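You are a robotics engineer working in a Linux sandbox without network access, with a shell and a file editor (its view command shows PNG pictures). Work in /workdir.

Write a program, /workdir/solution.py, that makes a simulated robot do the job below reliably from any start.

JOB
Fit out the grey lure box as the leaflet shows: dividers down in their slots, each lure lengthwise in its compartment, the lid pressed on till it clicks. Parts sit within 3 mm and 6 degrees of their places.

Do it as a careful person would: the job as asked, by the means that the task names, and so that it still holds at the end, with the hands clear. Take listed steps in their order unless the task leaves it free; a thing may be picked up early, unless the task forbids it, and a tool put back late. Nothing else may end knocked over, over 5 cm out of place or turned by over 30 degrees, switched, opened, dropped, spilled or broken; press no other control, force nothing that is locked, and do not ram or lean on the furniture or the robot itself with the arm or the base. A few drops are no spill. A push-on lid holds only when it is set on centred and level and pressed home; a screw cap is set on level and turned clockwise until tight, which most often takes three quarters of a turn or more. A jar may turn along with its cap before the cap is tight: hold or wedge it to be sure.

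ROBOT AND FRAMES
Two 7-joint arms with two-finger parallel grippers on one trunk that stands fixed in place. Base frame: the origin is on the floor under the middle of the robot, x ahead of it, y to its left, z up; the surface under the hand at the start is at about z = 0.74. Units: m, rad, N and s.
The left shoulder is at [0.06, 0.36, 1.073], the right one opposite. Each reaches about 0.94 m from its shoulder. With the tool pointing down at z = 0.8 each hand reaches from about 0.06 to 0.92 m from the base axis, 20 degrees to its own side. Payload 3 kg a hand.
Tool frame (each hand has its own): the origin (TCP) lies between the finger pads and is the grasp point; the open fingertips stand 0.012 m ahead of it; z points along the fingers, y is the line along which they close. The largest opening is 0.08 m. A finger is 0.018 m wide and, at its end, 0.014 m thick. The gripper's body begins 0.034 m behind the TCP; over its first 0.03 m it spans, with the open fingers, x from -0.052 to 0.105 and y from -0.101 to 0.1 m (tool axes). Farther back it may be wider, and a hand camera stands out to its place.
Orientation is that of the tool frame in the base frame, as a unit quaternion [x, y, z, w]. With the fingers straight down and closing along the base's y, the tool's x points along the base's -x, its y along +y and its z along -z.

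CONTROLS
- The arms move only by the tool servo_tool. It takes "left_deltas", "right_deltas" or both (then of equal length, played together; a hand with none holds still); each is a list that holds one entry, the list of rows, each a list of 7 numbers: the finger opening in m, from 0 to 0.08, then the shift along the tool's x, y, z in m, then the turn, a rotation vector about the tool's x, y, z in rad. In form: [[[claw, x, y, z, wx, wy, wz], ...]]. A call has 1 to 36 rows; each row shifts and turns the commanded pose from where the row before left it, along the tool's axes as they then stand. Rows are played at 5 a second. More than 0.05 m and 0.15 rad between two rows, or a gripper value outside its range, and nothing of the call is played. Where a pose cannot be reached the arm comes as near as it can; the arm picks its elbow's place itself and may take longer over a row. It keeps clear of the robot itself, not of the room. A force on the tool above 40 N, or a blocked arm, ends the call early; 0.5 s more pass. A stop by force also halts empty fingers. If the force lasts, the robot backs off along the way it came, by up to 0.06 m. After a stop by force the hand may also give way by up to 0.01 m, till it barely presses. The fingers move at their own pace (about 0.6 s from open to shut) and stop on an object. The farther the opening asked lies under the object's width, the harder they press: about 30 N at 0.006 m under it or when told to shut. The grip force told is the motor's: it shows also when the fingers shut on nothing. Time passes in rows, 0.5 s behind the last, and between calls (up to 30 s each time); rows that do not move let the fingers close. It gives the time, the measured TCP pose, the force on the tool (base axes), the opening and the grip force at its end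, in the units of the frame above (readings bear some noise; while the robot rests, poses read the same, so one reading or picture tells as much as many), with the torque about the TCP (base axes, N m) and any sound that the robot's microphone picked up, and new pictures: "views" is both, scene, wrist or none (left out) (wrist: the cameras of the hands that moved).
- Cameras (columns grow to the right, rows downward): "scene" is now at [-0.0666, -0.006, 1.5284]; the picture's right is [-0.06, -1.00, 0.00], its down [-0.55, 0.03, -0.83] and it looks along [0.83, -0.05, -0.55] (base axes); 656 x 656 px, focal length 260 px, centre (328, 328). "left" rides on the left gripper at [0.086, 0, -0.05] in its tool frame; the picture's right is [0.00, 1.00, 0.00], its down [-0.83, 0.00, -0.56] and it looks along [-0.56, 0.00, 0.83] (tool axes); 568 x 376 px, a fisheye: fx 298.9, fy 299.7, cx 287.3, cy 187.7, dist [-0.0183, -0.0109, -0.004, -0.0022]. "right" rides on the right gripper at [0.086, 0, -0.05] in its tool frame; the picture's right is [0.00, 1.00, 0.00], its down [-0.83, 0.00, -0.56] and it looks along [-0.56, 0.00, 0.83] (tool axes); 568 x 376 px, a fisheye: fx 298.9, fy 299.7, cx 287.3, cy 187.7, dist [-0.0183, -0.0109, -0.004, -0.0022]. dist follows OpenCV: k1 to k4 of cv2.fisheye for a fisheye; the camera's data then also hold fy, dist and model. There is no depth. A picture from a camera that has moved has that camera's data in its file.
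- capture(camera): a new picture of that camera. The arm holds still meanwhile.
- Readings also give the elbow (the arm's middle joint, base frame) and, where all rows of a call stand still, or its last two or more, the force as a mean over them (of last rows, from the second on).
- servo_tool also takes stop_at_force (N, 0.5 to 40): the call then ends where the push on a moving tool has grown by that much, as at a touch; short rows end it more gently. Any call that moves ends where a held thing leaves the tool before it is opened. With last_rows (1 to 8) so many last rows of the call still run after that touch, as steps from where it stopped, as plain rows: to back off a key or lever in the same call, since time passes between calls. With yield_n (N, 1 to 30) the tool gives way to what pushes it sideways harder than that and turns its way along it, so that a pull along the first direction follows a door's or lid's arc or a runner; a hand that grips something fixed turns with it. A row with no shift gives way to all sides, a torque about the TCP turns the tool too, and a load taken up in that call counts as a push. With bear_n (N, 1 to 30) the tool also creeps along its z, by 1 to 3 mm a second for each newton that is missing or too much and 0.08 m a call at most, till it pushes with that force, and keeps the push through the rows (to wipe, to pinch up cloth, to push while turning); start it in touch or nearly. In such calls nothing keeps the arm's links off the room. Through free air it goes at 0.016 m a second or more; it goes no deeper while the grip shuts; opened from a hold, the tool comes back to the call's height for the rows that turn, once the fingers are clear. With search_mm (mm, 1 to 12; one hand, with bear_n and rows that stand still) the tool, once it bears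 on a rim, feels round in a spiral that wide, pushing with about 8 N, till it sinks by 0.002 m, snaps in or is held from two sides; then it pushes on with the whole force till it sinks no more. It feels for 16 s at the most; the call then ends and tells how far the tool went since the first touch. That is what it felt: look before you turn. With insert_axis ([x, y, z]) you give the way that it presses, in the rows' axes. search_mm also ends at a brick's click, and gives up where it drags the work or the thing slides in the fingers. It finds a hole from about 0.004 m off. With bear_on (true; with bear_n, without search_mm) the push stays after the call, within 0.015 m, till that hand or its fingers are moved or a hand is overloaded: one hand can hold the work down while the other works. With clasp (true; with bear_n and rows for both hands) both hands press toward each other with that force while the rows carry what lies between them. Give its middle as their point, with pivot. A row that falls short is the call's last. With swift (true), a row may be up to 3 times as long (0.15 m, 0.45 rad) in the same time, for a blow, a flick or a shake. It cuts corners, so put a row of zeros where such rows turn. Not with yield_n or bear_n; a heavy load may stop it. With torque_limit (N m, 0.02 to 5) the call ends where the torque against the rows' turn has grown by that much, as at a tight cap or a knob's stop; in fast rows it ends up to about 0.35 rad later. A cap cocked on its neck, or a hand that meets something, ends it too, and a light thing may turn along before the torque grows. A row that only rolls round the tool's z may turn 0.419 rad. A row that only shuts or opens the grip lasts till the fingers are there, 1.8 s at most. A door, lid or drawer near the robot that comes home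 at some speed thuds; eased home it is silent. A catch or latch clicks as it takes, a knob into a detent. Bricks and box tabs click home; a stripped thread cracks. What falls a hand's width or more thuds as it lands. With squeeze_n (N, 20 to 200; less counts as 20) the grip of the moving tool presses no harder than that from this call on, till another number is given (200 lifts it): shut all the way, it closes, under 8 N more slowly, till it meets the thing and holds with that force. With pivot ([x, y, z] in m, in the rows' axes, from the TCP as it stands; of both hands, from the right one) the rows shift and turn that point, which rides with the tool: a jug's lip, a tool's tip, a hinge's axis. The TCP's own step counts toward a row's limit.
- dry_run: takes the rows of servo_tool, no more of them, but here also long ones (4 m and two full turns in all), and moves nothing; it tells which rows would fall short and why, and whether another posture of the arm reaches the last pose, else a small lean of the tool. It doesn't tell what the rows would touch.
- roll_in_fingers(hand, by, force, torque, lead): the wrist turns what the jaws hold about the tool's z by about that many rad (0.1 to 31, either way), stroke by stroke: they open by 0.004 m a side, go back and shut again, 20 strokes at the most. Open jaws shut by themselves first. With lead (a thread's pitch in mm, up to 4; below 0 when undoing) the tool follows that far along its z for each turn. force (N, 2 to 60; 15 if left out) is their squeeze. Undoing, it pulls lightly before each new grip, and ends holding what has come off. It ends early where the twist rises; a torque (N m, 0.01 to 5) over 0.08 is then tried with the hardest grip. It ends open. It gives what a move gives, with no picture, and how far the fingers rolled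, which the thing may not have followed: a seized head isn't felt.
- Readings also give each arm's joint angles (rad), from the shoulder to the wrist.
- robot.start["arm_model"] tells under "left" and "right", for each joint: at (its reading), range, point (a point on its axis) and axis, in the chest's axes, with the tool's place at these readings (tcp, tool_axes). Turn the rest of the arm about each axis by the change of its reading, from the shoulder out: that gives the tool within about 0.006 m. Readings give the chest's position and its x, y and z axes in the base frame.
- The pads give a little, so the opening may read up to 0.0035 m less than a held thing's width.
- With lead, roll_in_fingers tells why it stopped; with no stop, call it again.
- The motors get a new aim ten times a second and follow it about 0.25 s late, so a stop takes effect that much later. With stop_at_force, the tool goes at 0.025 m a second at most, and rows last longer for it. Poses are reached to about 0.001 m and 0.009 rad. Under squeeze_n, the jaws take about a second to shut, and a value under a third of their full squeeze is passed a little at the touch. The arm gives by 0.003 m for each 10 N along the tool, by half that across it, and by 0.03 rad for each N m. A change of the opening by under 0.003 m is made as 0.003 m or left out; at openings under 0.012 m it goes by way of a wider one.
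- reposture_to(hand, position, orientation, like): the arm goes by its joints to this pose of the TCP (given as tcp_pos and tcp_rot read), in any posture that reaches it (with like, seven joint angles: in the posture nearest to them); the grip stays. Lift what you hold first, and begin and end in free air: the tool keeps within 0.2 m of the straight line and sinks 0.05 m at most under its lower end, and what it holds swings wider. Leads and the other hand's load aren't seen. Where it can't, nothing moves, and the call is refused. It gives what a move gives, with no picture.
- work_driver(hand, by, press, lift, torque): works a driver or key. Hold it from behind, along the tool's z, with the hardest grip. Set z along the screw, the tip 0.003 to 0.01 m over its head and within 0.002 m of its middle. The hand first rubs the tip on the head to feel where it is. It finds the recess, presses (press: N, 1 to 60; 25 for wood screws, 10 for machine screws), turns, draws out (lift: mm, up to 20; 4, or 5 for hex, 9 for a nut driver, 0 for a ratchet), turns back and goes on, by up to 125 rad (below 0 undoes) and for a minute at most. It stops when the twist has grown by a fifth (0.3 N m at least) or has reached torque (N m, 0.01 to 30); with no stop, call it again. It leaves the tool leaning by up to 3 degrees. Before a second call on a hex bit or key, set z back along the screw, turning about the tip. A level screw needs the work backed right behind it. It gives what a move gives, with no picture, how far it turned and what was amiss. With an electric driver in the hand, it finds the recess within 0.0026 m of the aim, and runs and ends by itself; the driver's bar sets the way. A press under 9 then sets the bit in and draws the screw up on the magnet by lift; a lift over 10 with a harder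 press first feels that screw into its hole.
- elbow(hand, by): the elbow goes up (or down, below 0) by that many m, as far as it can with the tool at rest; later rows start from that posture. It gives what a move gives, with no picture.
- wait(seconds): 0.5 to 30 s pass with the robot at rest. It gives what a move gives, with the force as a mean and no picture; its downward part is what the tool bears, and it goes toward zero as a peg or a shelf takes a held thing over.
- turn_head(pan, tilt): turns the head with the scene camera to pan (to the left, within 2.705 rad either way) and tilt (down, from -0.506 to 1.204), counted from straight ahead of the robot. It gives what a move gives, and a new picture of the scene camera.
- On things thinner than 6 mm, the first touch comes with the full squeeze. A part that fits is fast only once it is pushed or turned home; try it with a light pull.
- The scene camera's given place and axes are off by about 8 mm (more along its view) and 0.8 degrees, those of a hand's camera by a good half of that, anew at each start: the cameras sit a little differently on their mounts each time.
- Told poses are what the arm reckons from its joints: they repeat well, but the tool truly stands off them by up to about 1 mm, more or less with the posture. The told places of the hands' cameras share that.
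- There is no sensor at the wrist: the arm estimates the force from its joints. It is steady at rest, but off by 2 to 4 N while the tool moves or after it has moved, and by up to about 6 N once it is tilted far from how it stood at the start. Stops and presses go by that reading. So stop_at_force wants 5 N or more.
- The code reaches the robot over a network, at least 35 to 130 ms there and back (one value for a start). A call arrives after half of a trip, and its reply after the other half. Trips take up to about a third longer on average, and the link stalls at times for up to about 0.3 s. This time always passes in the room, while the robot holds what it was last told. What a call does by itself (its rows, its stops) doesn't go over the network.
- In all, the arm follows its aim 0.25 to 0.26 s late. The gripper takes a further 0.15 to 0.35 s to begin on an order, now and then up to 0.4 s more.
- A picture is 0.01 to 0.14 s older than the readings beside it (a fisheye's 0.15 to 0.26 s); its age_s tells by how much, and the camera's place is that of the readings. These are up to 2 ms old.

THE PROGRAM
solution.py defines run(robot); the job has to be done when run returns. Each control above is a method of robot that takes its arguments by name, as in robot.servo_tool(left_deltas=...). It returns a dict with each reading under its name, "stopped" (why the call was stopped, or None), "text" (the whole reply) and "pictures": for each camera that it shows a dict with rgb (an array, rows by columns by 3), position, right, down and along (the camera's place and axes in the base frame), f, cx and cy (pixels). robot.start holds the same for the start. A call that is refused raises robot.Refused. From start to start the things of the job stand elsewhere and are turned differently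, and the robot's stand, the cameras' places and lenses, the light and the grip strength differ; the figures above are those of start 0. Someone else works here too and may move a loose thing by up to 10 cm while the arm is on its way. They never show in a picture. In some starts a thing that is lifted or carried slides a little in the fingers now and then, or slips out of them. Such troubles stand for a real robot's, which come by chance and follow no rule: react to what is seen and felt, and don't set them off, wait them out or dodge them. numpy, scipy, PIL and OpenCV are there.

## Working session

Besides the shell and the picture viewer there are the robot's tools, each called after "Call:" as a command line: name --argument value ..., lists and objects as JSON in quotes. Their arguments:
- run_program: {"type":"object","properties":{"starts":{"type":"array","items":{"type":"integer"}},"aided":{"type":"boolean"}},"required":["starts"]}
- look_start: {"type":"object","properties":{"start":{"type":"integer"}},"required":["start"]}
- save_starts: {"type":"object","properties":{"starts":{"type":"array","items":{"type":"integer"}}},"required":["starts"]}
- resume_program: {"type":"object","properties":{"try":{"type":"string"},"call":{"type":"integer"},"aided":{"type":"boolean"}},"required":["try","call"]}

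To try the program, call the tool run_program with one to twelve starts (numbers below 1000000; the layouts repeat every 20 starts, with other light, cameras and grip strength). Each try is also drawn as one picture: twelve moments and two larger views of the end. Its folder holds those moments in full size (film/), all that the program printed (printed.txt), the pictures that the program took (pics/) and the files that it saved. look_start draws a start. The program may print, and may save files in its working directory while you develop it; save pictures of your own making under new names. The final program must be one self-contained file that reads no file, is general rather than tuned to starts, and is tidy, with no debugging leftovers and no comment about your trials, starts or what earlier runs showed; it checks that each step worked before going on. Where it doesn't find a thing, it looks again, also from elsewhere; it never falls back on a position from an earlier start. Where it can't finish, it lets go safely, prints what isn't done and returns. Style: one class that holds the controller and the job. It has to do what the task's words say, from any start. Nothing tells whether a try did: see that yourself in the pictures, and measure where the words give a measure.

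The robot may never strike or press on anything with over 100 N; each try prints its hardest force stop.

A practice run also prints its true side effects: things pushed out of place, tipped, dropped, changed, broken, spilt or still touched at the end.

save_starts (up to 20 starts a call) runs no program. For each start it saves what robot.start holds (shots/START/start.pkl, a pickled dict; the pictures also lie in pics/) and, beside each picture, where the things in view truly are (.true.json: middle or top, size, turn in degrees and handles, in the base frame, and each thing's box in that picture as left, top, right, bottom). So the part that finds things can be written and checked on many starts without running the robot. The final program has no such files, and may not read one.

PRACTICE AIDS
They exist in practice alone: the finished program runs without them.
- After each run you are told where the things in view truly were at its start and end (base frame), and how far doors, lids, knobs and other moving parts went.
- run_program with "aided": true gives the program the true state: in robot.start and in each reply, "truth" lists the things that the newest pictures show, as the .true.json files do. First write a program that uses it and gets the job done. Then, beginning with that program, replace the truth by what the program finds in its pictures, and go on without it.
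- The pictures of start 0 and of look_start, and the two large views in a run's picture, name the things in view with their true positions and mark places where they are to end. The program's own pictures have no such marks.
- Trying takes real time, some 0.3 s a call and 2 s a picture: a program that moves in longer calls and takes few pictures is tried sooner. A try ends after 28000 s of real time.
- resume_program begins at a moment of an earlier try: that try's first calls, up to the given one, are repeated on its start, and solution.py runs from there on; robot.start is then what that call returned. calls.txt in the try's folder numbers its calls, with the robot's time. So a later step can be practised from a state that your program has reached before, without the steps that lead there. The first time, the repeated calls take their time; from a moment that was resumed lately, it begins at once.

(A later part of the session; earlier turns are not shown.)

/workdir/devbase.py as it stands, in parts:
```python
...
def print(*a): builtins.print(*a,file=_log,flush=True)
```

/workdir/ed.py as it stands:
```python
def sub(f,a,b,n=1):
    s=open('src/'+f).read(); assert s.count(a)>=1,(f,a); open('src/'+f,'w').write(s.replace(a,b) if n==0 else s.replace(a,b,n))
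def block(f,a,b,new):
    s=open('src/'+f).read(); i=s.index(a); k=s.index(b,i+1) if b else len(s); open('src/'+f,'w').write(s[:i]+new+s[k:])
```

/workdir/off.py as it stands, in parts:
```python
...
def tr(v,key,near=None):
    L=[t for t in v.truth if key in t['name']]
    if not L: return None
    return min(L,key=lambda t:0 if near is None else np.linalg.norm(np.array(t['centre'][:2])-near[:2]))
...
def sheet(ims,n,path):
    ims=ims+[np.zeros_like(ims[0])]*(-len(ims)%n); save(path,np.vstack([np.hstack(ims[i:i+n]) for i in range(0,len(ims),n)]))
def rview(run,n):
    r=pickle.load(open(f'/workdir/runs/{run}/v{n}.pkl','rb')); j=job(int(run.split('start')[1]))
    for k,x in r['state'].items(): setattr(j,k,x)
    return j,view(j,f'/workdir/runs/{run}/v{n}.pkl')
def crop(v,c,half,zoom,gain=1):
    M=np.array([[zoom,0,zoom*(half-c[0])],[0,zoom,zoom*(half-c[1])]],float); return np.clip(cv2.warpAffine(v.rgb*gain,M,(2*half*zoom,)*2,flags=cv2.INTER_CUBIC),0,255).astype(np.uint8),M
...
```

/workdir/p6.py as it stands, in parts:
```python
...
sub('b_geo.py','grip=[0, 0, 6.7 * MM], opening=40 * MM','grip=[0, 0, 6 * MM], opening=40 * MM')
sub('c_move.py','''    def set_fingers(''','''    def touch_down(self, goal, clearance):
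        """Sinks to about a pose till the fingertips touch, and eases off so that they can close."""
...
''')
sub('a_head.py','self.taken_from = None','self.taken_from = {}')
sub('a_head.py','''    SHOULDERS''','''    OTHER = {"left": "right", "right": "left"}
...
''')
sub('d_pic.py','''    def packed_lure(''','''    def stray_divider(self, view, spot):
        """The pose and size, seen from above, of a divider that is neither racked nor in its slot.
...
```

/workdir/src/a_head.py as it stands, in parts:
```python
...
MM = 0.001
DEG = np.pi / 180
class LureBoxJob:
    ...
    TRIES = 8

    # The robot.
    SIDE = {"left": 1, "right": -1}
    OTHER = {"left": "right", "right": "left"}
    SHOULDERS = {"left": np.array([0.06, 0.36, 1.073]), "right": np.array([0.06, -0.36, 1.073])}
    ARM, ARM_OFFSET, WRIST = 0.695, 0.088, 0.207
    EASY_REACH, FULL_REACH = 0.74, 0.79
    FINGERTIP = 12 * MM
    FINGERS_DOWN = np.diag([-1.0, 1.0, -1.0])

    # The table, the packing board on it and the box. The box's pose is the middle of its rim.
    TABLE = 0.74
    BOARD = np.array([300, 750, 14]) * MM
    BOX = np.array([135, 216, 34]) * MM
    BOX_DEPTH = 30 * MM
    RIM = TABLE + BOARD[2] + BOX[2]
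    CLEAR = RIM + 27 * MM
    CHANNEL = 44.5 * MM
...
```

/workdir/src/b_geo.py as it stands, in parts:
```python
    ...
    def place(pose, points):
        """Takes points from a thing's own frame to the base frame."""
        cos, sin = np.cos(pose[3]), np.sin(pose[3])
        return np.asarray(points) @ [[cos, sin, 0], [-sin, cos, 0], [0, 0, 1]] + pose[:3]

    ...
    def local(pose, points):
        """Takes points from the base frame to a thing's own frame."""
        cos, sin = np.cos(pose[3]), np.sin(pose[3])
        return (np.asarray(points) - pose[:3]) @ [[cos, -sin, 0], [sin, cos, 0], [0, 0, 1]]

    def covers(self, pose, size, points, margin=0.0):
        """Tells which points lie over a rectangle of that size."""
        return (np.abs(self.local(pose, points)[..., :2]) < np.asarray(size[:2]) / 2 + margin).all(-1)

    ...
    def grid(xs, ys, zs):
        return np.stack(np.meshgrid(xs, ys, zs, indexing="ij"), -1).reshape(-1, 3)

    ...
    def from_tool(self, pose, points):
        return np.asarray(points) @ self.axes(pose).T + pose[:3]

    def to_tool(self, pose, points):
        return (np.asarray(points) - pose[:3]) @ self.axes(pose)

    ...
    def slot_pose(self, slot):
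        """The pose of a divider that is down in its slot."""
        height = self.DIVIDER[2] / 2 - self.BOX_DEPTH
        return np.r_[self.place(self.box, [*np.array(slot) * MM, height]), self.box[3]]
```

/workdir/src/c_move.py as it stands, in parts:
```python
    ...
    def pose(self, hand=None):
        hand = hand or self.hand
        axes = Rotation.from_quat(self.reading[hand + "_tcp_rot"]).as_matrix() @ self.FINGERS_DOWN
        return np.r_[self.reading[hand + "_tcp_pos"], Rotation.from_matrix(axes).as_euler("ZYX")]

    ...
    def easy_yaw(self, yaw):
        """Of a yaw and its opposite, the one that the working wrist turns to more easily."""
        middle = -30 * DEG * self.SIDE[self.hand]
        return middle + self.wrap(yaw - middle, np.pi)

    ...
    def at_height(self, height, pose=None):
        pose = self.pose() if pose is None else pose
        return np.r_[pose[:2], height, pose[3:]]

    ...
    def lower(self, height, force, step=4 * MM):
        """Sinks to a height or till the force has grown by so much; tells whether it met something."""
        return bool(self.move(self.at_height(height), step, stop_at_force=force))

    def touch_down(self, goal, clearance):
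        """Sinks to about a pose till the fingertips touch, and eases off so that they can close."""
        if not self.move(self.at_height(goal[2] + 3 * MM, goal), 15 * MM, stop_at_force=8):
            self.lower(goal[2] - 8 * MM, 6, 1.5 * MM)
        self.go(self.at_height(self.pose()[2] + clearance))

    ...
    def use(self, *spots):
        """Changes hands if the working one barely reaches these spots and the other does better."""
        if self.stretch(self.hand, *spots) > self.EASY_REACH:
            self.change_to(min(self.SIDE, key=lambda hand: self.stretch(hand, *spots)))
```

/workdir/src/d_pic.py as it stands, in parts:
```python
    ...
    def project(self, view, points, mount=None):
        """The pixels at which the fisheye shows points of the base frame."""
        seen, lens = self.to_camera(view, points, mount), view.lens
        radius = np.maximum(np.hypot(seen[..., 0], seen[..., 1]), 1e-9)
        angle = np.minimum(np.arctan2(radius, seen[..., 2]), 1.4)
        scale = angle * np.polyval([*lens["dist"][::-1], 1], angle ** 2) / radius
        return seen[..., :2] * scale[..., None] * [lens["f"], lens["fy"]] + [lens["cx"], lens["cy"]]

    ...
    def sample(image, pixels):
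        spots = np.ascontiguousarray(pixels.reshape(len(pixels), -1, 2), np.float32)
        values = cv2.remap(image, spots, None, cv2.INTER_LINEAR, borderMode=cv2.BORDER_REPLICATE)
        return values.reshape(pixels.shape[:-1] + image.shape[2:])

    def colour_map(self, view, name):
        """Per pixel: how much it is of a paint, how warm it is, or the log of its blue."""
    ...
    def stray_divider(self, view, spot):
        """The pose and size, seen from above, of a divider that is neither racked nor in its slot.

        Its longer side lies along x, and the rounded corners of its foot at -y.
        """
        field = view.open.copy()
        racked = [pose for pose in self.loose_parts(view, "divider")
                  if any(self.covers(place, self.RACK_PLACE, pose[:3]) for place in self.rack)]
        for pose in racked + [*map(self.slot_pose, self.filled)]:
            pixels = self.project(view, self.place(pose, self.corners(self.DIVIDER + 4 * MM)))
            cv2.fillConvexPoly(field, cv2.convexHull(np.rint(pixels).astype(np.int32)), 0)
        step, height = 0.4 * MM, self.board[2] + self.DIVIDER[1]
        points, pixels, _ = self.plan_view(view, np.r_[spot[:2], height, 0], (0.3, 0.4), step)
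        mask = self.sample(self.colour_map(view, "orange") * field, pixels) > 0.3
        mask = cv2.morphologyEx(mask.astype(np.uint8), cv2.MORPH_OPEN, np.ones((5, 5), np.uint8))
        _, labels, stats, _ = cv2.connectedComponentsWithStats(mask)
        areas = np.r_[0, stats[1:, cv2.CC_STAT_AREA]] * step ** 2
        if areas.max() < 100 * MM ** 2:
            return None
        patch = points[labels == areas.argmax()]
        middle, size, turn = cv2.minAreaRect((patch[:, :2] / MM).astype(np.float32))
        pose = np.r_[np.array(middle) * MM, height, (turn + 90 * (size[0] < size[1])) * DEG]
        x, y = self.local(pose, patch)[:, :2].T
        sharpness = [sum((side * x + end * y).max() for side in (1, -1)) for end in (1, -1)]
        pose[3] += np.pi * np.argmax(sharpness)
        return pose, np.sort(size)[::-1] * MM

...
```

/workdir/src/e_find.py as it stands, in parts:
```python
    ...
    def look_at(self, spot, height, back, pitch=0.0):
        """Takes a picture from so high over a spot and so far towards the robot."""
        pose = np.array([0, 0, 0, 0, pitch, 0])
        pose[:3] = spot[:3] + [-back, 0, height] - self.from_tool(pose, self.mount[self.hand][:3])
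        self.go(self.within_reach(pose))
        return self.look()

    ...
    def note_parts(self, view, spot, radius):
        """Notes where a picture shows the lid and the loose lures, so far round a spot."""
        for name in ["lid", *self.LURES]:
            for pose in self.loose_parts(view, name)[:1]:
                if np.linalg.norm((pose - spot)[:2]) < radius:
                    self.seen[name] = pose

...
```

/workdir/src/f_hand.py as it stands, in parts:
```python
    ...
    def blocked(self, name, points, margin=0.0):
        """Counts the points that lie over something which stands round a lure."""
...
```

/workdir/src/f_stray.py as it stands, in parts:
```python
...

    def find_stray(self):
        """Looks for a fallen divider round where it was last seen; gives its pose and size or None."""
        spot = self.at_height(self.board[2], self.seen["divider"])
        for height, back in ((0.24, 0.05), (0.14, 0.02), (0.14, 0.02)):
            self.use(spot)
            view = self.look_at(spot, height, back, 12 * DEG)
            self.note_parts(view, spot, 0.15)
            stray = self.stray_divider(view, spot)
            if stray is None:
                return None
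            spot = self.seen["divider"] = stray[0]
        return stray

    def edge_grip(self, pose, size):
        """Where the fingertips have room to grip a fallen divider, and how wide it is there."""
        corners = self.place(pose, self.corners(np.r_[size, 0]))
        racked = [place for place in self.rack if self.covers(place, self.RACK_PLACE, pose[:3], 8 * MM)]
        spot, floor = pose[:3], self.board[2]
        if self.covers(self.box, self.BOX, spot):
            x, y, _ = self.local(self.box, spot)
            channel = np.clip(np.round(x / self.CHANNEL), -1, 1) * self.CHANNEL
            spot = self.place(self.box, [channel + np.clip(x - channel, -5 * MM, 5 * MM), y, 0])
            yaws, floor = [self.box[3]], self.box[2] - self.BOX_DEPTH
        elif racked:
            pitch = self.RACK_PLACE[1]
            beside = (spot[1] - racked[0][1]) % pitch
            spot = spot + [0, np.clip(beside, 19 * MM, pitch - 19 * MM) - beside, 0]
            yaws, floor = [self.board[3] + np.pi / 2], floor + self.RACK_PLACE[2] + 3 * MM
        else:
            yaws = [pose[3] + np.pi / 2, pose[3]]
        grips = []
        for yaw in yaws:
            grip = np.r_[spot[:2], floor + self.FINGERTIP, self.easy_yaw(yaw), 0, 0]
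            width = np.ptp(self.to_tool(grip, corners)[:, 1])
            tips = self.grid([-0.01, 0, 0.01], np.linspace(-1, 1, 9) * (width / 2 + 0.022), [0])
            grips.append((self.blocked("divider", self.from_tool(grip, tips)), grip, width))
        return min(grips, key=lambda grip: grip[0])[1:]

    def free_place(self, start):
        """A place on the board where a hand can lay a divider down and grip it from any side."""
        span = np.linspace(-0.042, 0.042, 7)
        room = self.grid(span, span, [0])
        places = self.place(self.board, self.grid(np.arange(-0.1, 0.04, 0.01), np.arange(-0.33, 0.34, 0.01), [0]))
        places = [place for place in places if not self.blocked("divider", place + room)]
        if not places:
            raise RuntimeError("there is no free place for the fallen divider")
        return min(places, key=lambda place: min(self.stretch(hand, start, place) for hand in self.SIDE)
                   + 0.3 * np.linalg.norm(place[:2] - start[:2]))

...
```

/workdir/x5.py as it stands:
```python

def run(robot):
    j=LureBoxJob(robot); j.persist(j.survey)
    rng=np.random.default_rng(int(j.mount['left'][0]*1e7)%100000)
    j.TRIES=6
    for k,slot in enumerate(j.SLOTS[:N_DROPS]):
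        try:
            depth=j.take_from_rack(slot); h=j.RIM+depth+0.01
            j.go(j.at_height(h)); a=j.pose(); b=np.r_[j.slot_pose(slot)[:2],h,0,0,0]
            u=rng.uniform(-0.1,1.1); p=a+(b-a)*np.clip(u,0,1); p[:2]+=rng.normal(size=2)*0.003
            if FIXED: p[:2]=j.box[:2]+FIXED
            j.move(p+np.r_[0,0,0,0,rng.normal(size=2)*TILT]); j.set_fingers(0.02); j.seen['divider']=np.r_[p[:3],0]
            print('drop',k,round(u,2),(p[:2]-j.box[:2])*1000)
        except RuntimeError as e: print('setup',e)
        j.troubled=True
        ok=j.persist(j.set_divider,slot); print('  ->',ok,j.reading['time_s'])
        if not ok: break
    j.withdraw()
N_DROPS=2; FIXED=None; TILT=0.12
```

View /workdir/v/o.png

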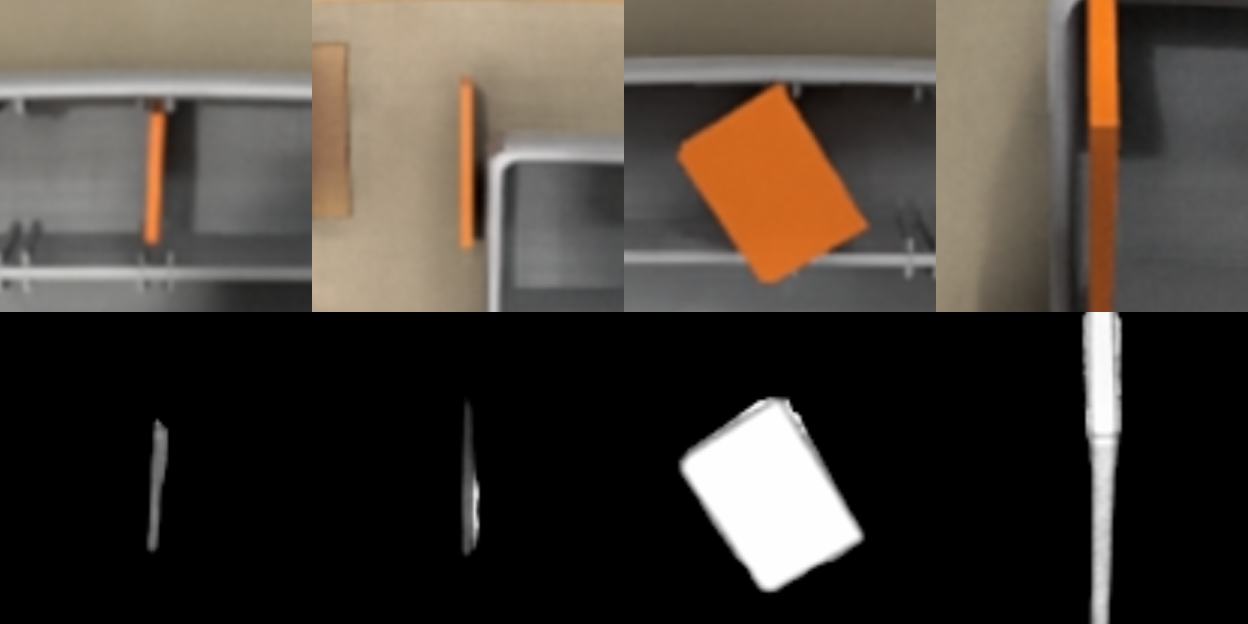

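```bash
cd /workdir && python3 - <<'E'
from ed import *
sub('d_pic.py','''        for pose in racked + [*map(self.slot_pose, self.filled)]:
            pixels = self.project(view, self.place(pose, self.corners(self.DIVIDER + 4 * MM)))
''','''        for pose in racked + self.rack[len(self.filled) + 1:] + [*map(self.slot_pose, self.filled)]:
            corners = self.corners(self.DIVIDER + np.array([18, 6, 4]) * MM)
            pixels = self.project(view, self.place(pose, corners))
''')
sub('d_pic.py','''        mask = self.sample(self.colour_map(view, "orange") * field, pixels) > 0.3
''','''        mask = self.sample(self.colour_map(view, "orange") * field, pixels) > 0.2
''')
block('f_stray.py','    def find_stray','    def free_place','''    def find_stray(self):
        """Looks for a fallen divider, at first from aside; gives its pose and size or None."""
        spot = self.at_height(self.board[2], self.seen["divider"])
        for aside, height, back in ((0.08, 0.22, 0.06), (0, 0.14, 0.02), (0, 0.14, 0.02)):
            self.use(spot)
            view = self.look_at(spot + [0, aside * self.SIDE[self.hand], 0, 0], height, back, 12 * DEG)
            self.note_parts(view, spot, 0.15)
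            stray = self.stray_divider(view, spot)
            if stray is None:
                return None
            spot = self.seen["divider"] = stray[0]
        return stray

    def edge_grip(self, pose, size):
        """Where the fingertips have room to grip a fallen divider, and how wide it is there."""
        corners = self.place(pose, self.corners(np.r_[size, 0]))
        racked = [place for place in self.rack if self.covers(place, self.RACK_PLACE, pose[:3], 8 * MM)]
        spot, floor = pose[:3], self.board[2]
        if self.covers(self.box, self.BOX, spot):
            x, y, _ = self.local(self.box, spot)
            channel = np.clip(np.round(x / self.CHANNEL), -1, 1) * self.CHANNEL
            spot = self.place(self.box, [channel + np.clip(x - channel, -5 * MM, 5 * MM), y, 0])
            yaws, floor = [self.box[3]], self.RIM - self.BOX_DEPTH
        elif racked:
            pitch = self.RACK_PLACE[1]
            beside = (spot[1] - racked[0][1]) % pitch
            spot = spot + [0, np.clip(beside, 19 * MM, pitch - 19 * MM) - beside, 0]
            yaws, floor = [self.board[3] + np.pi / 2], floor + self.RACK_PLACE[2] + 3 * MM
        else:
            yaws = np.add.outer([pose[3], self.box[3]], [np.pi / 2, 0]).ravel()
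        grips = []
        for yaw in yaws:
            grip = np.r_[spot[:2], floor + self.FINGERTIP, self.easy_yaw(yaw), 0, 0]
            width = np.ptp(self.to_tool(grip, corners)[:, 1])
            across = np.linspace(-1, 1, 61) * (width / 2 + 0.022)
            span = self.from_tool(grip, self.grid([-0.01, 0, 0.01], across, [0]))
            if self.straddles_box(span):
                grip[2] = self.RIM + self.FINGERTIP + self.FEELING
            grips.append((self.blocked("divider", span), grip, width))
        return min(grips, key=lambda grip: grip[0])[1:]

    def straddles_box(self, span):
        """Tells whether fingers closing over these points could catch a wall or a set divider."""
        inside = self.covers(self.box, self.BOX, span)
        return inside.any() != inside.all() or any(
            self.covers(self.slot_pose(slot), self.DIVIDER, span).any() for slot in self.filled)

''')
sub('a_head.py','''    FINGERTIP = 12 * MM
''','''    FINGERTIP = 12 * MM
    FEELING = 8 * MM
''')
sub('c_move.py','self.lower(goal[2] - 8 * MM, 6, 1.5 * MM)','self.lower(goal[2] - self.FEELING, 6, 1.5 * MM)')
E
sed -i 's/u=rng.uniform(-0.1,1.1)/u=rng.uniform(-0.15,0.6)/; s/^N_DROPS.*/N_DROPS=4; FIXED=None; TILT=0.12/' x5.py; ./dev.sh x5.py
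cat > dl.sh <<'E'
#!/bin/bash
# compact stray log
grep -e stray_divider -e edge_grip -e touch_down -e '^!' -e '^. set_divider' -e '\* play' -e hand_over -e 'lower (0.803' -e pick_up runs/$1/log.txt | sed -e 's/TRUE est-true \[[^]]*\]//; s/ \+/ /g; s/stray_divider (v\([0-9]*\), [^)]*)/S\1/; s/edge_grip ([^)]*)/EG/; s/touch_down ([^)]*) = None/TD/' | cut -c1-150
E
chmod +x dl.sh
```

```text
(no output)
```

Call:
run_program --starts '[2,11,4]' --aided true

```text
start 2: the program ran to its end; ended at 276 s after 175 calls; force stops 0; side effects: none; picture: runs/036_start2/film.png
truly, at the start (base frame, m): orange divider middle [0.408, -0.165, 0.771], turned -90.0 degrees; orange divider middle [0.408, -0.207, 0.771], turned -90.0 degrees; orange divider middle [0.408, -0.249, 0.771], turned -90.0 degrees; orange divider middle [0.408, -0.291, 0.771], turned -90.0 degrees; green minnow lure middle [0.53, -0.195, 0.762], turned -75.0 degrees; blue minnow lure middle [0.605, 0.06, 0.762], turned -75.0 degrees; pink popper lure middle [0.475, -0.195, 0.763], turned -88.0 degrees; purple pencil lure middle [0.605, -0.07, 0.762], turned -75.0 degrees; red crankbait lure middle [0.475, -0.305, 0.763], turned -81.0 degrees; yellow crankbait lure middle [0.625, 0.17, 0.763], turned -81.0 degrees; black crankbait lure middle [0.585, -0.195, 0.763], turned -81.0 degrees; clear lid middle [0.466, 0.24, 0.767], turned -14.0 degrees; lure box leaflet middle [0.819, 0.022, 0.873], turned -88.0 degrees; grey lure box middle [0.475, 0.0, 0.771], turned -90.0 degrees; lure packing board middle [0.52, 0.0, 0.753], turned -90.0 degrees
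truly, at the end (base frame, m): orange divider middle [0.408, -0.165, 0.771], turned -90.0 degrees; orange divider middle [0.408, -0.161, 0.78], turned -91.0 degrees; orange divider middle [0.408, -0.249, 0.771], turned -90.0 degrees; orange divider middle [0.408, -0.291, 0.771], turned -90.0 degrees; green minnow lure middle [0.53, -0.195, 0.762], turned -75.0 degrees; blue minnow lure middle [0.605, 0.06, 0.762], turned -75.0 degrees; pink popper lure middle [0.475, -0.195, 0.763], turned -88.0 degrees; purple pencil lure middle [0.605, -0.07, 0.762], turned -75.0 degrees; red crankbait lure middle [0.471, -0.306, 0.763], turned -92.0 degrees; yellow crankbait lure middle [0.625, 0.17, 0.763], turned -81.0 degrees; black crankbait lure middle [0.585, -0.195, 0.763], turned -81.0 degrees; clear lid middle [0.466, 0.24, 0.767], turned -14.0 degrees
drop 0 0.31 [ -60.5 -151.4]
Trouble: the divider left the fingers
Trouble: the fingers missed the fallen divider
Trouble: the divider slid in the fingers
  -> False 261.6

start 11: the program ran to its end; ended at 390 s after 265 calls; force stops 0; side effects: none; picture: runs/036_start11/film.png
truly, at the start (base frame, m): orange divider middle [0.558, -0.065, 0.771], turned -90.0 degrees; orange divider middle [0.558, -0.107, 0.771], turned -90.0 degrees; orange divider middle [0.558, -0.149, 0.771], turned -90.0 degrees; orange divider middle [0.558, -0.191, 0.771], turned -90.0 degrees; green minnow lure middle [0.68, -0.095, 0.762], turned -71.0 degrees; blue minnow lure middle [0.755, 0.16, 0.762], turned -71.0 degrees; pink popper lure middle [0.625, -0.095, 0.763], turned -87.0 degrees; purple pencil lure middle [0.755, 0.03, 0.762], turned -70.0 degrees; red crankbait lure middle [0.625, -0.205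, 0.763], turned -78.0 degrees; yellow crankbait lure middle [0.775, 0.27, 0.763], turned -78.0 degrees; black crankbait lure middle [0.735, -0.095, 0.763], turned -78.0 degrees; clear lid middle [0.555, 0.401, 0.765], turned -86.0 degrees; grey lure box middle [0.625, 0.1, 0.771], turned -90.0 degrees; lure packing board middle [0.67, 0.1, 0.753], turned -90.0 degrees
truly, at the end (base frame, m): orange divider middle [0.581, 0.063, 0.772], turned 90.0 degrees; orange divider middle [0.578, 0.015, 0.759], turned 14.0 degrees; orange divider middle [0.559, -0.149, 0.771], turned -90.0 degrees; orange divider middle [0.556, -0.191, 0.771], turned -90.0 degrees; green minnow lure middle [0.676, -0.096, 0.762], turned -72.0 degrees; blue minnow lure middle [0.751, 0.158, 0.762], turned -73.0 degrees; pink popper lure middle [0.627, -0.097, 0.763], turned -87.0 degrees; purple pencil lure middle [0.75, 0.028, 0.762], turned -72.0 degrees; red crankbait lure middle [0.626, -0.206, 0.763], turned -80.0 degrees; yellow crankbait lure middle [0.772, 0.268, 0.763], turned -79.0 degrees; black crankbait lure middle [0.731, -0.097, 0.763], turned -79.0 degrees; clear lid middle [0.556, 0.399, 0.765], turned -86.0 degrees
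drop 0 -0.12 [ -73.9 -163.3]
Trouble: the fingers missed the fallen divider
  -> True 199.9
drop 1 0.48 [-60.8 -87.4]
Trouble: the fingers missed the fallen divider
Trouble: the fingers missed the fallen divider
Trouble: the fingers missed the fallen divider
Trouble: the fingers missed the fallen divider
Trouble: the fingers missed the fallen divider
Trouble: the fingers missed the fallen divider
  -> False 382.7

start 4: the program ran to its end; ended at 799 s after 532 calls; force stops 0; side effects: none; picture: runs/036_start4/film.png
truly, at the start (base frame, m): orange divider middle [0.508, -0.215, 0.771], turned -90.0 degrees; orange divider middle [0.508, -0.257, 0.771], turned -90.0 degrees; orange divider middle [0.508, -0.299, 0.771], turned -90.0 degrees; orange divider middle [0.508, -0.341, 0.771], turned -90.0 degrees; green minnow lure middle [0.63, -0.245, 0.762], turned -75.0 degrees; blue minnow lure middle [0.705, 0.01, 0.762], turned -75.0 degrees; pink popper lure middle [0.575, -0.245, 0.763], turned -88.0 degrees; purple pencil lure middle [0.705, -0.12, 0.762], turned -74.0 degrees; red crankbait lure middle [0.575, -0.355, 0.763], turned -80.0 degrees; yellow crankbait lure middle [0.725, 0.12, 0.763], turned -80.0 degrees; black crankbait lure middle [0.685, -0.245, 0.763], turned -80.0 degrees; clear lid middle [0.557, 0.187, 0.767], turned 91.0 degrees; grey lure box middle [0.575, -0.05, 0.771], turned -90.0 degrees; lure packing board middle [0.62, -0.05, 0.753], turned -90.0 degrees; lure box leaflet middle [0.918, -0.063, 0.873], turned -91.0 degrees
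truly, at the end (base frame, m): orange divider middle [0.639, -0.343, 0.755], turned 65.0 degrees; orange divider middle [0.54, -0.086, 0.772], turned -89.0 degrees; orange divider middle [0.539, -0.016, 0.772], turned 90.0 degrees; orange divider middle [0.584, -0.051, 0.772], turned 90.0 degrees; green minnow lure middle [0.634, -0.245, 0.762], turned -77.0 degrees; blue minnow lure middle [0.708, 0.01, 0.762], turned -77.0 degrees; pink popper lure middle [0.582, -0.246, 0.763], turned -85.0 degrees; purple pencil lure middle [0.708, -0.12, 0.762], turned -76.0 degrees; red crankbait lure middle [0.575, -0.357, 0.763], turned -84.0 degrees; yellow crankbait lure middle [0.727, 0.12, 0.763], turned -81.0 degrees; black crankbait lure middle [0.691, -0.246, 0.763], turned -82.0 degrees; clear lid middle [0.562, 0.183, 0.767], turned 92.0 degrees
drop 0 0.1 [ -64.1 -153.9]
  -> True 88.4
drop 1 0.23 [ -62.8 -181. ]
  -> True 209.5
drop 2 0.1 [ -61.  -263.3]
  -> True 398.8
setup no loose divider is in sight
Trouble: no loose divider is in sight
Trouble: no loose divider is in sight
Trouble: no loose divider is in sight
Trouble: no loose divider is in sight
Trouble: no loose divider is in sight
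  -> False 791.3
```

```bash
cd /workdir && for s in 2 11; do echo == $s; ./dl.sh 036_start$s | head -48; done; echo == 4;  ./dl.sh 036_start4 | head -42
```

```text
== 2
- pick_up (divider, [ -72.9 -205.1 771.5 180.1]) = [ -66.7 -207.7 771.5 179.1] gap 0.0020
> set_divider ((-44.5, -35.3)) t 42.0 left
 - S11 = ([ -27.3 -133. 757. 272.4], [36.9 29.4]) rel.box [ -27. -132.] yaw 34.0 tilt 90 z [0.754, 0.757]
 - S12 = ([ -27.2 -132.2 757. 273.2], [39.6 28.4]) rel.box [ -27. -132.] yaw 34.0 tilt 90 z [0.754, 0.757]
 - S13 = ([ -27. -132.3 757. 272.6], [39.4 28.3]) rel.box [ -27. -132.] yaw 34.0 tilt 90 z [0.754, 0.757]
< set_divider = False 
> set_divider ((-44.5, -35.3)) t 67.0 right
 - S20 = ([ -26.9 -130.3 757. 270. ], [42. 30.4]) rel.box [ -27. -132.] yaw 34.0 tilt 90 z [0.754, 0.757]
 - S21 = ([ -26.9 -132.1 757. 271.8], [40.5 29.1]) rel.box [ -27. -132.] yaw 34.0 tilt 90 z [0.754, 0.757]
 - S22 = ([ -27. -132.1 757. 272.8], [40.3 28.8]) rel.box [ -27. -132.] yaw 34.0 tilt 90 z [0.754, 0.757]
 - EG = ([ -27. -132.1 766. 90.1 0. 0. ], 0.03066) 
 - TD at [ -25.8 -132.5 766.2 90. 0. -0.2]
 * play stopped in row 6 (right hand): the held thing left the tool; the commanded pose is now the measured one [] [ 56.7 -285. 840. 133.6 -0.5 -0. ] 
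! set_divider the divider left the fingers
> set_divider ((-44.5, -35.3)) t 101.7 right
 - S25 = ([ 26.8 -257.6 757. 321.8], [39.2 28.4]) rel.box [ 27. -258.] yaw -130.0 tilt 90 z [0.754, 0.757]
 - S26 = ([ 26.9 -257.8 757. 320.2], [39.5 28.4]) rel.box [ 27. -258.] yaw -130.0 tilt 90 z [0.754, 0.757]
 - S27 = ([ 27.1 -257.6 757. 319.8], [39.4 28.4]) rel.box [ 27. -258.] yaw -130.0 tilt 90 z [0.754, 0.757]
 - EG = ([ 27.1 -257.6 766. 90. 0. 0. ], 0.04839) 
 - TD at [ 27.8 -257.8 766.3 89.8 -0.1 0.1]
< set_divider = False 
> set_divider ((-44.5, -35.3)) t 135.6 right
 - S29 = ([ 58.1 -280.4 757. 6.7], [38.9 28.3]) rel.box [ 57. -280.] yaw 141.0 tilt 90 z [0.754, 0.757]
 - S30 = ([ 61.1 -280. 757. 7.1], [32.4 28.9]) rel.box [ 57. -280.] yaw 141.0 tilt 90 z [0.754, 0.757]
 - S31 = ([ 62.4 -280.4 757. 8.1], [30.6 28.7]) rel.box [ 57. -280.] yaw 141.0 tilt 90 z [0.754, 0.757]
 - EG = ([ 62.4 -280.4 766. 98.1 0. 0. ], 0.0306) 
 - TD at [ 62.3 -281.1 768.9 98. -0.1 -0.2]
! set_divider the fingers missed the fallen divider
> set_divider ((-44.5, -35.3)) t 169.0 right
 - S34 = ([ 58.3 -280.3 757. 7.4], [39.3 28.5]) rel.box [ 57. -280.] yaw 141.0 tilt 90 z [0.754, 0.757]
 - S35 = ([ 59.6 -281.5 757. 8.4], [36.8 28.9]) rel.box [ 57. -280.] yaw 141.0 tilt 90 z [0.754, 0.757]
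 - S36 = ([ 59.7 -281. 757. 8.1], [36.1 28.8]) rel.box [ 57. -280.] yaw 141.0 tilt 90 z [0.754, 0.757]
 - EG = ([ 59.7 -281. 766. 98.1 0. 0. ], 0.03615) 
 - TD at [ 59.7 -281.1 766.3 98.1 0.1 -0.1]
< set_divider = False 
> set_divider ((-44.5, -35.3)) t 201.8 right
 - S38 = ([ 57.4 -278.4 757. 45. ], [39.3 28. ]) rel.box [ 57. -278.] yaw 159.0 tilt 90 z [0.754, 0.757]
 - S39 = ([ 57.1 -278.3 757. 225. ], [39.3 28.8]) rel.box [ 57. -278.] yaw 159.0 tilt 90 z [0.754, 0.757]
 - S40 = ([ 57. -278.6 757. 225. ], [39.6 28.6]) rel.box [ 57. -278.] yaw 159.0 tilt 90 z [0.754, 0.757]
 - EG = ([ 57. -278.6 766. -45. 0. 0. ], 0.0396) 
 - TD at [ 57.2 -277.9 766.3 -45. -0. -0.1]
 > hand_over () t 226.4 right
 - lower (0.803, 5, 0.0015) = True at [-22.3 70.4 817.3 0.1 -0.2 0.1] F [1.6, -1.1, 0.0] 
! set_divider the divider slid in the fingers
== 11
- pick_up (divider, [ -66.4 -165.2 771.5 180. ]) = [ -66.1 -165.3 771.5 179.5] gap 0.0020
> set_divider ((-44.5, -35.3)) t 40.8 left
 - S10 = ([ -71. -169.6 757. 346.3], [56.1 34.3]) rel.box [ -81. -161.] yaw -81.0 tilt 90 z [0.766, 0.769]
 - S11 = ([ -78.7 -161.5 757. 167.7], [44.9 33.1]) rel.box [ -81. -161.] yaw -81.0 tilt 90 z [0.766, 0.769]
 - S12 = ([ -78. -162.4 757. 167.5], [45.1 33.5]) rel.box [ -81. -161.] yaw -81.0 tilt 90 z [0.766, 0.769]
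< set_divider = False 
> set_divider ((-44.5, -35.3)) t 66.1 right
 - S19 = ([ -78.7 -169.1 757. 348.7], [44.6 11.3]) rel.box [ -81. -161.] yaw -81.0 tilt 90 z [0.766, 0.769]
 - S20 = ([ -78.3 -161.5 757. 167.5], [45.4 33.7]) rel.box [ -81. -161.] yaw -81.0 tilt 90 z [0.766, 0.769]
 - S21 = ([ -78.1 -162.1 757. 167.5], [45.4 33.8]) rel.box [ -81. -161.] yaw -81.0 tilt 90 z [0.766, 0.769]
 - EG = ([ -78.1 -144.3 772. 90. 0. 0. ], 0.05167) 
 - TD at [ -77.4 -144.8 768.6 90.2 -0.2 -0.3]
! set_divider the fingers missed the fallen divider
> set_divider ((-44.5, -35.3)) t 98.5 right
 - S24 = ([ -70.8 -169.3 757. 341. ], [46.3 37.1]) rel.box [ -76. -174.] yaw 90.0 tilt 113 z [0.757, 0.776]
 - S25 = ([ -73.9 -173.4 757. 342.9], [45.4 31.5]) rel.box [ -76. -174.] yaw 90.0 tilt 113 z [0.757, 0.776]
 - S26 = ([ -74. -173.5 757. 161.6], [44.9 32.3]) rel.box [ -76. -174.] yaw 90.0 tilt 113 z [0.757, 0.776]
 - EG = ([ -74. -182.1 772. 90. 0. 0. ], 0.05279) 
 - TD at [ -74.1 -182.5 765.4 90.2 -0.1 -0.2]
 * play stopped in row 1 (right hand): the held thing left the tool; the commanded pose is now the measured one [] [ -70.8 -182.7 765.7 89.9 -0.1 -0.1
< set_divider = False 
> set_divider ((-44.5, -35.3)) t 132.9 right
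 - S28 = ([ 57.7 -311.9 757. 229.4], [40.4 29.1]) rel.box [ 58. -311.] yaw 41.0 tilt 90 z [0.754, 0.757]
 - S29 = ([ 57.6 -312.5 757. 229.4], [39.9 29.1]) rel.box [ 58. -311.] yaw 41.0 tilt 90 z [0.754, 0.757]
 - S30 = ([ 57.7 -312.2 757. 229.4], [39.9 29.1]) rel.box [ 58. -311.] yaw 41.0 tilt 90 z [0.754, 0.757]
 - EG = ([ 57.7 -312.2 766. -40.6 0. 0. ], 0.03992) 
 - TD at [ 57.4 -312.3 765.8 -40.2 -0.1 0. ]
 > hand_over () t 156.7 right
 - lower (0.803, 5, 0.0015) = True at [-22.1 70. 814.1 0. 0. 0. ] F [-2.2, -3.2, 4.1] 
< set_divider = True 
- pick_up (divider, [ -74.4 -206.6 771.5 0.1]) = [ -64.9 -206.7 771.5 0.6] gap 0.0020
> set_divider ((-44.5, 35.3)) t 223.9 left
 - S40 = ([-42.3 -86.2 757. 270. ], [39.6 23.6]) rel.box [-47. -84.] yaw -178.0 tilt 90 z [0.758, 0.761]
 - S41 = ([-38. -82.5 757. 274.4], [40.1 11.6]) rel.box [-47. -84.] yaw -178.0 tilt 90 z [0.758, 0.761]
 - S42 = ([-38.5 -83.1 757. 272.9], [40.2 12.6]) rel.box [-47. -84.] yaw -178.0 tilt 90 z [0.758, 0.761]
 - EG = ([-39.9 -83.1 808. -0.3 0. 0. ], 0.04084) 
 - TD at [-39.2 -82.8 800.8 -0.2 -0.3 -0.1]
! set_divider the fingers missed the fallen divider
> set_divider ((-44.5, 35.3)) t 252.1 left
 - S45 = ([-45. -86.2 757. 270. ], [38.8 26.4]) rel.box [-47. -84.] yaw -178.0 tilt 90 z [0.758, 0.761]
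 - S46 = ([-37.8 -83.1 757. 273.4], [40.3 11.4]) rel.box [-47. -84.] yaw -178.0 tilt 90 z [0.758, 0.761]
 - S47 = ([-38.2 -80. 757. 274.1], [32.3 10.2]) rel.box [-47. -84.] yaw -178.0 tilt 90 z [0.758, 0.761]
 - EG = ([-39.9 -80. 808. -0.3 0. 0. ], 0.03295) 
 - TD at [-40. -80.3 800.4 -0.3 -0.1 0.1]
! set_divider the fingers missed the fallen divider
> set_divider ((-44.5, 35.3)) t 280.4 left
 - S50 = ([-44.6 -85.1 757. 270. ], [38.8 25.6]) rel.box [-47. -84.] yaw 15.0 tilt 90 z [0.758, 0.761]
 - S51 = ([-37.9 -82.5 757. 274.4], [40.2 11.6]) rel.box [-47. -84.] yaw 15.0 tilt 90 z [0.758, 0.761]
== 4
- pick_up (divider, [ -68.1 -163.9 771.5 -0.4]) = [ -67.8 -164.7 771.5 -1. ] gap 0.0019
> set_divider ((-44.5, -35.3)) t 41.4 left
 - S10 = ([ -61.7 -153.2 757. 180. ], [42.4 12.4]) rel.box [ -63. -157.] yaw -90.0 tilt 53 z [0.757, 0.776]
 - S11 = ([ -61.1 -154.2 757. 180. ], [44.4 16.4]) rel.box [ -63. -157.] yaw -90.0 tilt 53 z [0.757, 0.776]
 - S12 = ([ -60.5 -160. 757. 180. ], [46.8 28.4]) rel.box [ -63. -157.] yaw -90.0 tilt 53 z [0.757, 0.776]
< set_divider = False 
> set_divider ((-44.5, -35.3)) t 66.0 right
 - S19 = None 
 - pick_up (divider, [ -67.2 -207.3 771.5 180.3]) = [ -66.2 -207.2 771.5 179.7] gap 0.0019
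< set_divider = True 
- pick_up (divider, [ -67.4 -249.4 771.5 180. ]) = [ -66.7 -249.4 771.5 179.4] gap 0.0019
> set_divider ((-44.5, 35.3)) t 108.2 right
 - S28 = ([ -66.4 -196.7 757. 352.3], [46. 11.1]) rel.box [ -68. -190.] yaw -90.0 tilt 70 z [0.757, 0.771]
 - S29 = ([ -65.9 -189.8 757. 170.3], [46.1 32.8]) rel.box [ -68. -190.] yaw -90.0 tilt 70 z [0.757, 0.771]
 - S30 = ([ -65.6 -190.2 757. 169. ], [46.8 33.7]) rel.box [ -68. -190.] yaw -90.0 tilt 70 z [0.757, 0.771]
 - EG = ([ -65.6 -187. 772. 90.2 0. 0. ], 0.05242) 
 - TD at [ -66. -187. 766.1 90.1 -0. 0.2]
< set_divider = False 
> set_divider ((-44.5, 35.3)) t 141.8 right
 - S32 = ([ 55.7 -282.8 757. 222.9], [40.8 29.1]) rel.box [ 55. -282.] yaw 61.0 tilt 90 z [0.754, 0.757]
 - S33 = ([ 55.2 -282.4 757. 222.9], [40.5 29.3]) rel.box [ 55. -282.] yaw 61.0 tilt 90 z [0.754, 0.757]
 - S34 = ([ 55.1 -282.5 757. 222.8], [40.2 29.3]) rel.box [ 55. -282.] yaw 61.0 tilt 90 z [0.754, 0.757]
 - EG = ([ 55.1 -282.5 766. -47.2 0. 0. ], 0.04024) 
 - TD at [ 54.9 -283.1 766.1 -47. -0.3 -0.1]
 > hand_over () t 165.4 right
 - lower (0.803, 5, 0.0015) = True at [-23.2 70.1 816. 0.5 -0. 0.1] F [-0.9, 0.5, 0.2] 
< set_divider = True 
- pick_up (divider, [ -65. -291.5 771.5 181. ]) = [ -62.6 -291.1 771.5 179.1] gap 0.0019
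> set_divider ((0, 0)) t 235.0 right
 - S43 = ([ -24.7 -280.3 757. 86.6], [36.3 34.2]) rel.box [ -30. -283.] yaw -82.0 tilt 83 z [0.754, 0.774]
 - S44 = ([ -29.5 -283.2 757. 263.1], [40.8 33.3]) rel.box [ -30. -283.] yaw -82.0 tilt 83 z [0.754, 0.774]
 - S45 = ([ -28.9 -282.8 757. 262.4], [40.2 33.8]) rel.box [ -30. -283.] yaw -82.0 tilt 83 z [0.754, 0.774]
 - EG = ([ -28.9 -282.8 766. -7.6 0. 0. ], 0.04018) 
 - TD at [ -29.1 -282.6 766.4 -7.7 0.1 -0. ]
< set_divider = False 
> set_divider ((0, 0)) t 267.7 right
 - S47 = ([ 55.7 -288.4 757. 44.1], [40.6 29. ]) rel.box [ 54. -288.] yaw -23.0 tilt 90 z [0.754, 0.757]
 - S48 = ([ 55.2 -288.5 757. 45. ], [39.9 28.8]) rel.box [ 54. -288.] yaw -23.0 tilt 90 z [0.754, 0.757]
 - S49 = ([ 55.4 -288.5 757. 44.3], [40.1 29. ]) rel.box [ 54. -288.] yaw -23.0 tilt 90 z [0.754, 0.757]
 - EG = ([ 55.4 -288.5 766. -45.7 0. 0. ], 0.0401) 
 - TD at [ 55.5 -288.8 766.5 -46. -0. 0.3]
< set_divider = False 
```

```bash
cd /workdir && grep -h divider_foot runs/036_start*/log.txt | grep -v '0.026' | cut -c1-160; cat > t1.py <<'E'
from off import *
ims=[];ms=[]
for run,n,near in (('036_start2',31,(0.53,-0.28)),('036_start11',41,(0.58,0.01)),('036_start11',19,(0.54,-0.06)),('036_start4',19,(0.51,-0.2))):
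    j,v=rview(run,n); t=tr(v,'orange',np.array(near)); print(t['centre'],t['tilt'],v.pose)
    c=j.project(v,np.array([t['centre']]))[0]; im,M=crop(v,c,78,2); ims.append(im)
    m=j.colour_map(v,'orange')*v.open; ms.append(np.dstack([cv2.warpAffine(m*255,M,im.shape[:2]).astype(np.uint8)]*3))
sheet(ims+ms,4,'v/o.png')
E
python3 t1.py
```

```text
 - divider_foot (v41, 0.0293) = [ 2.7 -0.2 29.3] TRUE est-true [-3.  -0.9  0.6] rel.box [-45. -34.] yaw -90.0 tilt 178 z [0.797, 0.827]
 - divider_foot (v22, 0.0255) = [ 1.1 -0.1 25.5] TRUE est-true [-1.1  0.3  0.1] rel.box [-45. -36.] yaw -90.0 tilt 0 z [0.799, 0.828]
 - divider_foot (v35, 0.028) = [ 1.6 -0.1 28. ] TRUE est-true [-1.5 -0.3  0.4] rel.box [-46.  36.] yaw 90.0 tilt 1 z [0.797, 0.827]
 - divider_foot (v36, 0.028) = [ 1.6 -0.1 28. ] TRUE est-true [-1.6 -0.7  0.3] rel.box [-44.  35.] yaw 91.0 tilt 1 z [0.793, 0.823]
 - divider_foot (v37, 0.028) = [ 1.6 -0.1 28. ] TRUE est-true [-1.5 -0.6  0.2] rel.box [-45.  36.] yaw 91.0 tilt 1 z [0.793, 0.823]
 - divider_foot (v54, 0.028) = [ 0.2 -0.1 28. ] TRUE est-true [-1.3 -0.6 -0.3] rel.box [0. 1.] yaw 90.0 tilt 3 z [0.797, 0.828]
 - divider_foot (v55, 0.028) = [ 0.1 -0.1 28. ] TRUE est-true [-0.9  0.1  0.6] rel.box [ 0. -1.] yaw 90.0 tilt 3 z [0.793, 0.824]
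 - divider_foot (v56, 0.028) = [-0.  -0.1 28. ] TRUE est-true [-1.3 -0.4  0.4] rel.box [0. 0.] yaw 90.0 tilt 3 z [0.797, 0.828]
 - divider_foot (v57, 0.028) = [-0.  -0.1 28. ] TRUE est-true [-1.4 -0.8  0.5] rel.box [0. 1.] yaw 90.0 tilt 2 z [0.797, 0.828]
 - divider_foot (v58, 0.028) = [ 0.1 -0.1 28. ] TRUE est-true [-1.3 -0.6  0.1] rel.box [ 1. -1.] yaw 90.0 tilt 3 z [0.793, 0.823]
 - divider_foot (v59, 0.028) = [ 0.1 -0.1 28. ] TRUE est-true [-0.9 -0.3  0.2] rel.box [-1. -1.] yaw 90.0 tilt 3 z [0.794, 0.824]
 - divider_foot (v60, 0.028) = [ 0.1 -0.1 28. ] TRUE est-true [-0.9 -0.4  0.7] rel.box [ 0. -1.] yaw 90.0 tilt 3 z [0.797, 0.828]
 - divider_foot (v61, 0.028) = [-0.  -0.1 28. ] TRUE est-true [-0.9 -0.6  0.2] rel.box [1. 0.] yaw 90.0 tilt 2 z [0.793, 0.823]
 - divider_foot (v62, 0.028) = [ 0.2 -0.1 28. ] TRUE est-true [-1.5 -0.9  0.6] rel.box [1. 0.] yaw 90.0 tilt 2 z [0.797, 0.827]
 - divider_foot (v63, 0.028) = [-0.  -0.1 28. ] TRUE est-true [-1.3 -0.4  0.8] rel.box [2. 1.] yaw 90.0 tilt 2 z [0.793, 0.824]
 - divider_foot (v64, 0.028) = [-0.  -0.1 28. ] TRUE est-true [-0.8  0.   0.7] rel.box [-1.  0.] yaw 90.0 tilt 3 z [0.797, 0.828]
 - divider_foot (v65, 0.028) = [-0.  -0.1 28. ] TRUE est-true [-1.3 -0.5  0.7] rel.box [ 2. -1.] yaw 90.0 tilt 2 z [0.793, 0.824]
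 - divider_foot (v66, 0.028) = [ 0.1 -0.1 28. ] TRUE est-true [-0.8 -0.5  0.4] rel.box [ 1. -1.] yaw 90.0 tilt 2 z [0.796, 0.827]
 - divider_foot (v67, 0.028) = [ 0.2 -0.1 28. ] TRUE est-true [-0.8 -0.5  0.7] rel.box [0. 0.] yaw 90.0 tilt 3 z [0.794, 0.825]
[0.532, -0.28, 0.755] 90 [ 0.59 -0.28  0.82  0.    0.21 -0.  ]
[0.578, 0.015, 0.759] 90 [ 0.64  0.01  0.82  0.    0.21 -0.01]
[0.544, -0.061, 0.767] 90 [ 0.57 -0.14  0.91 -0.01  0.21 -0.  ]
[0.512, -0.207, 0.767] 53 [ 0.53 -0.29  0.9  -0.    0.21  0.  ]
```

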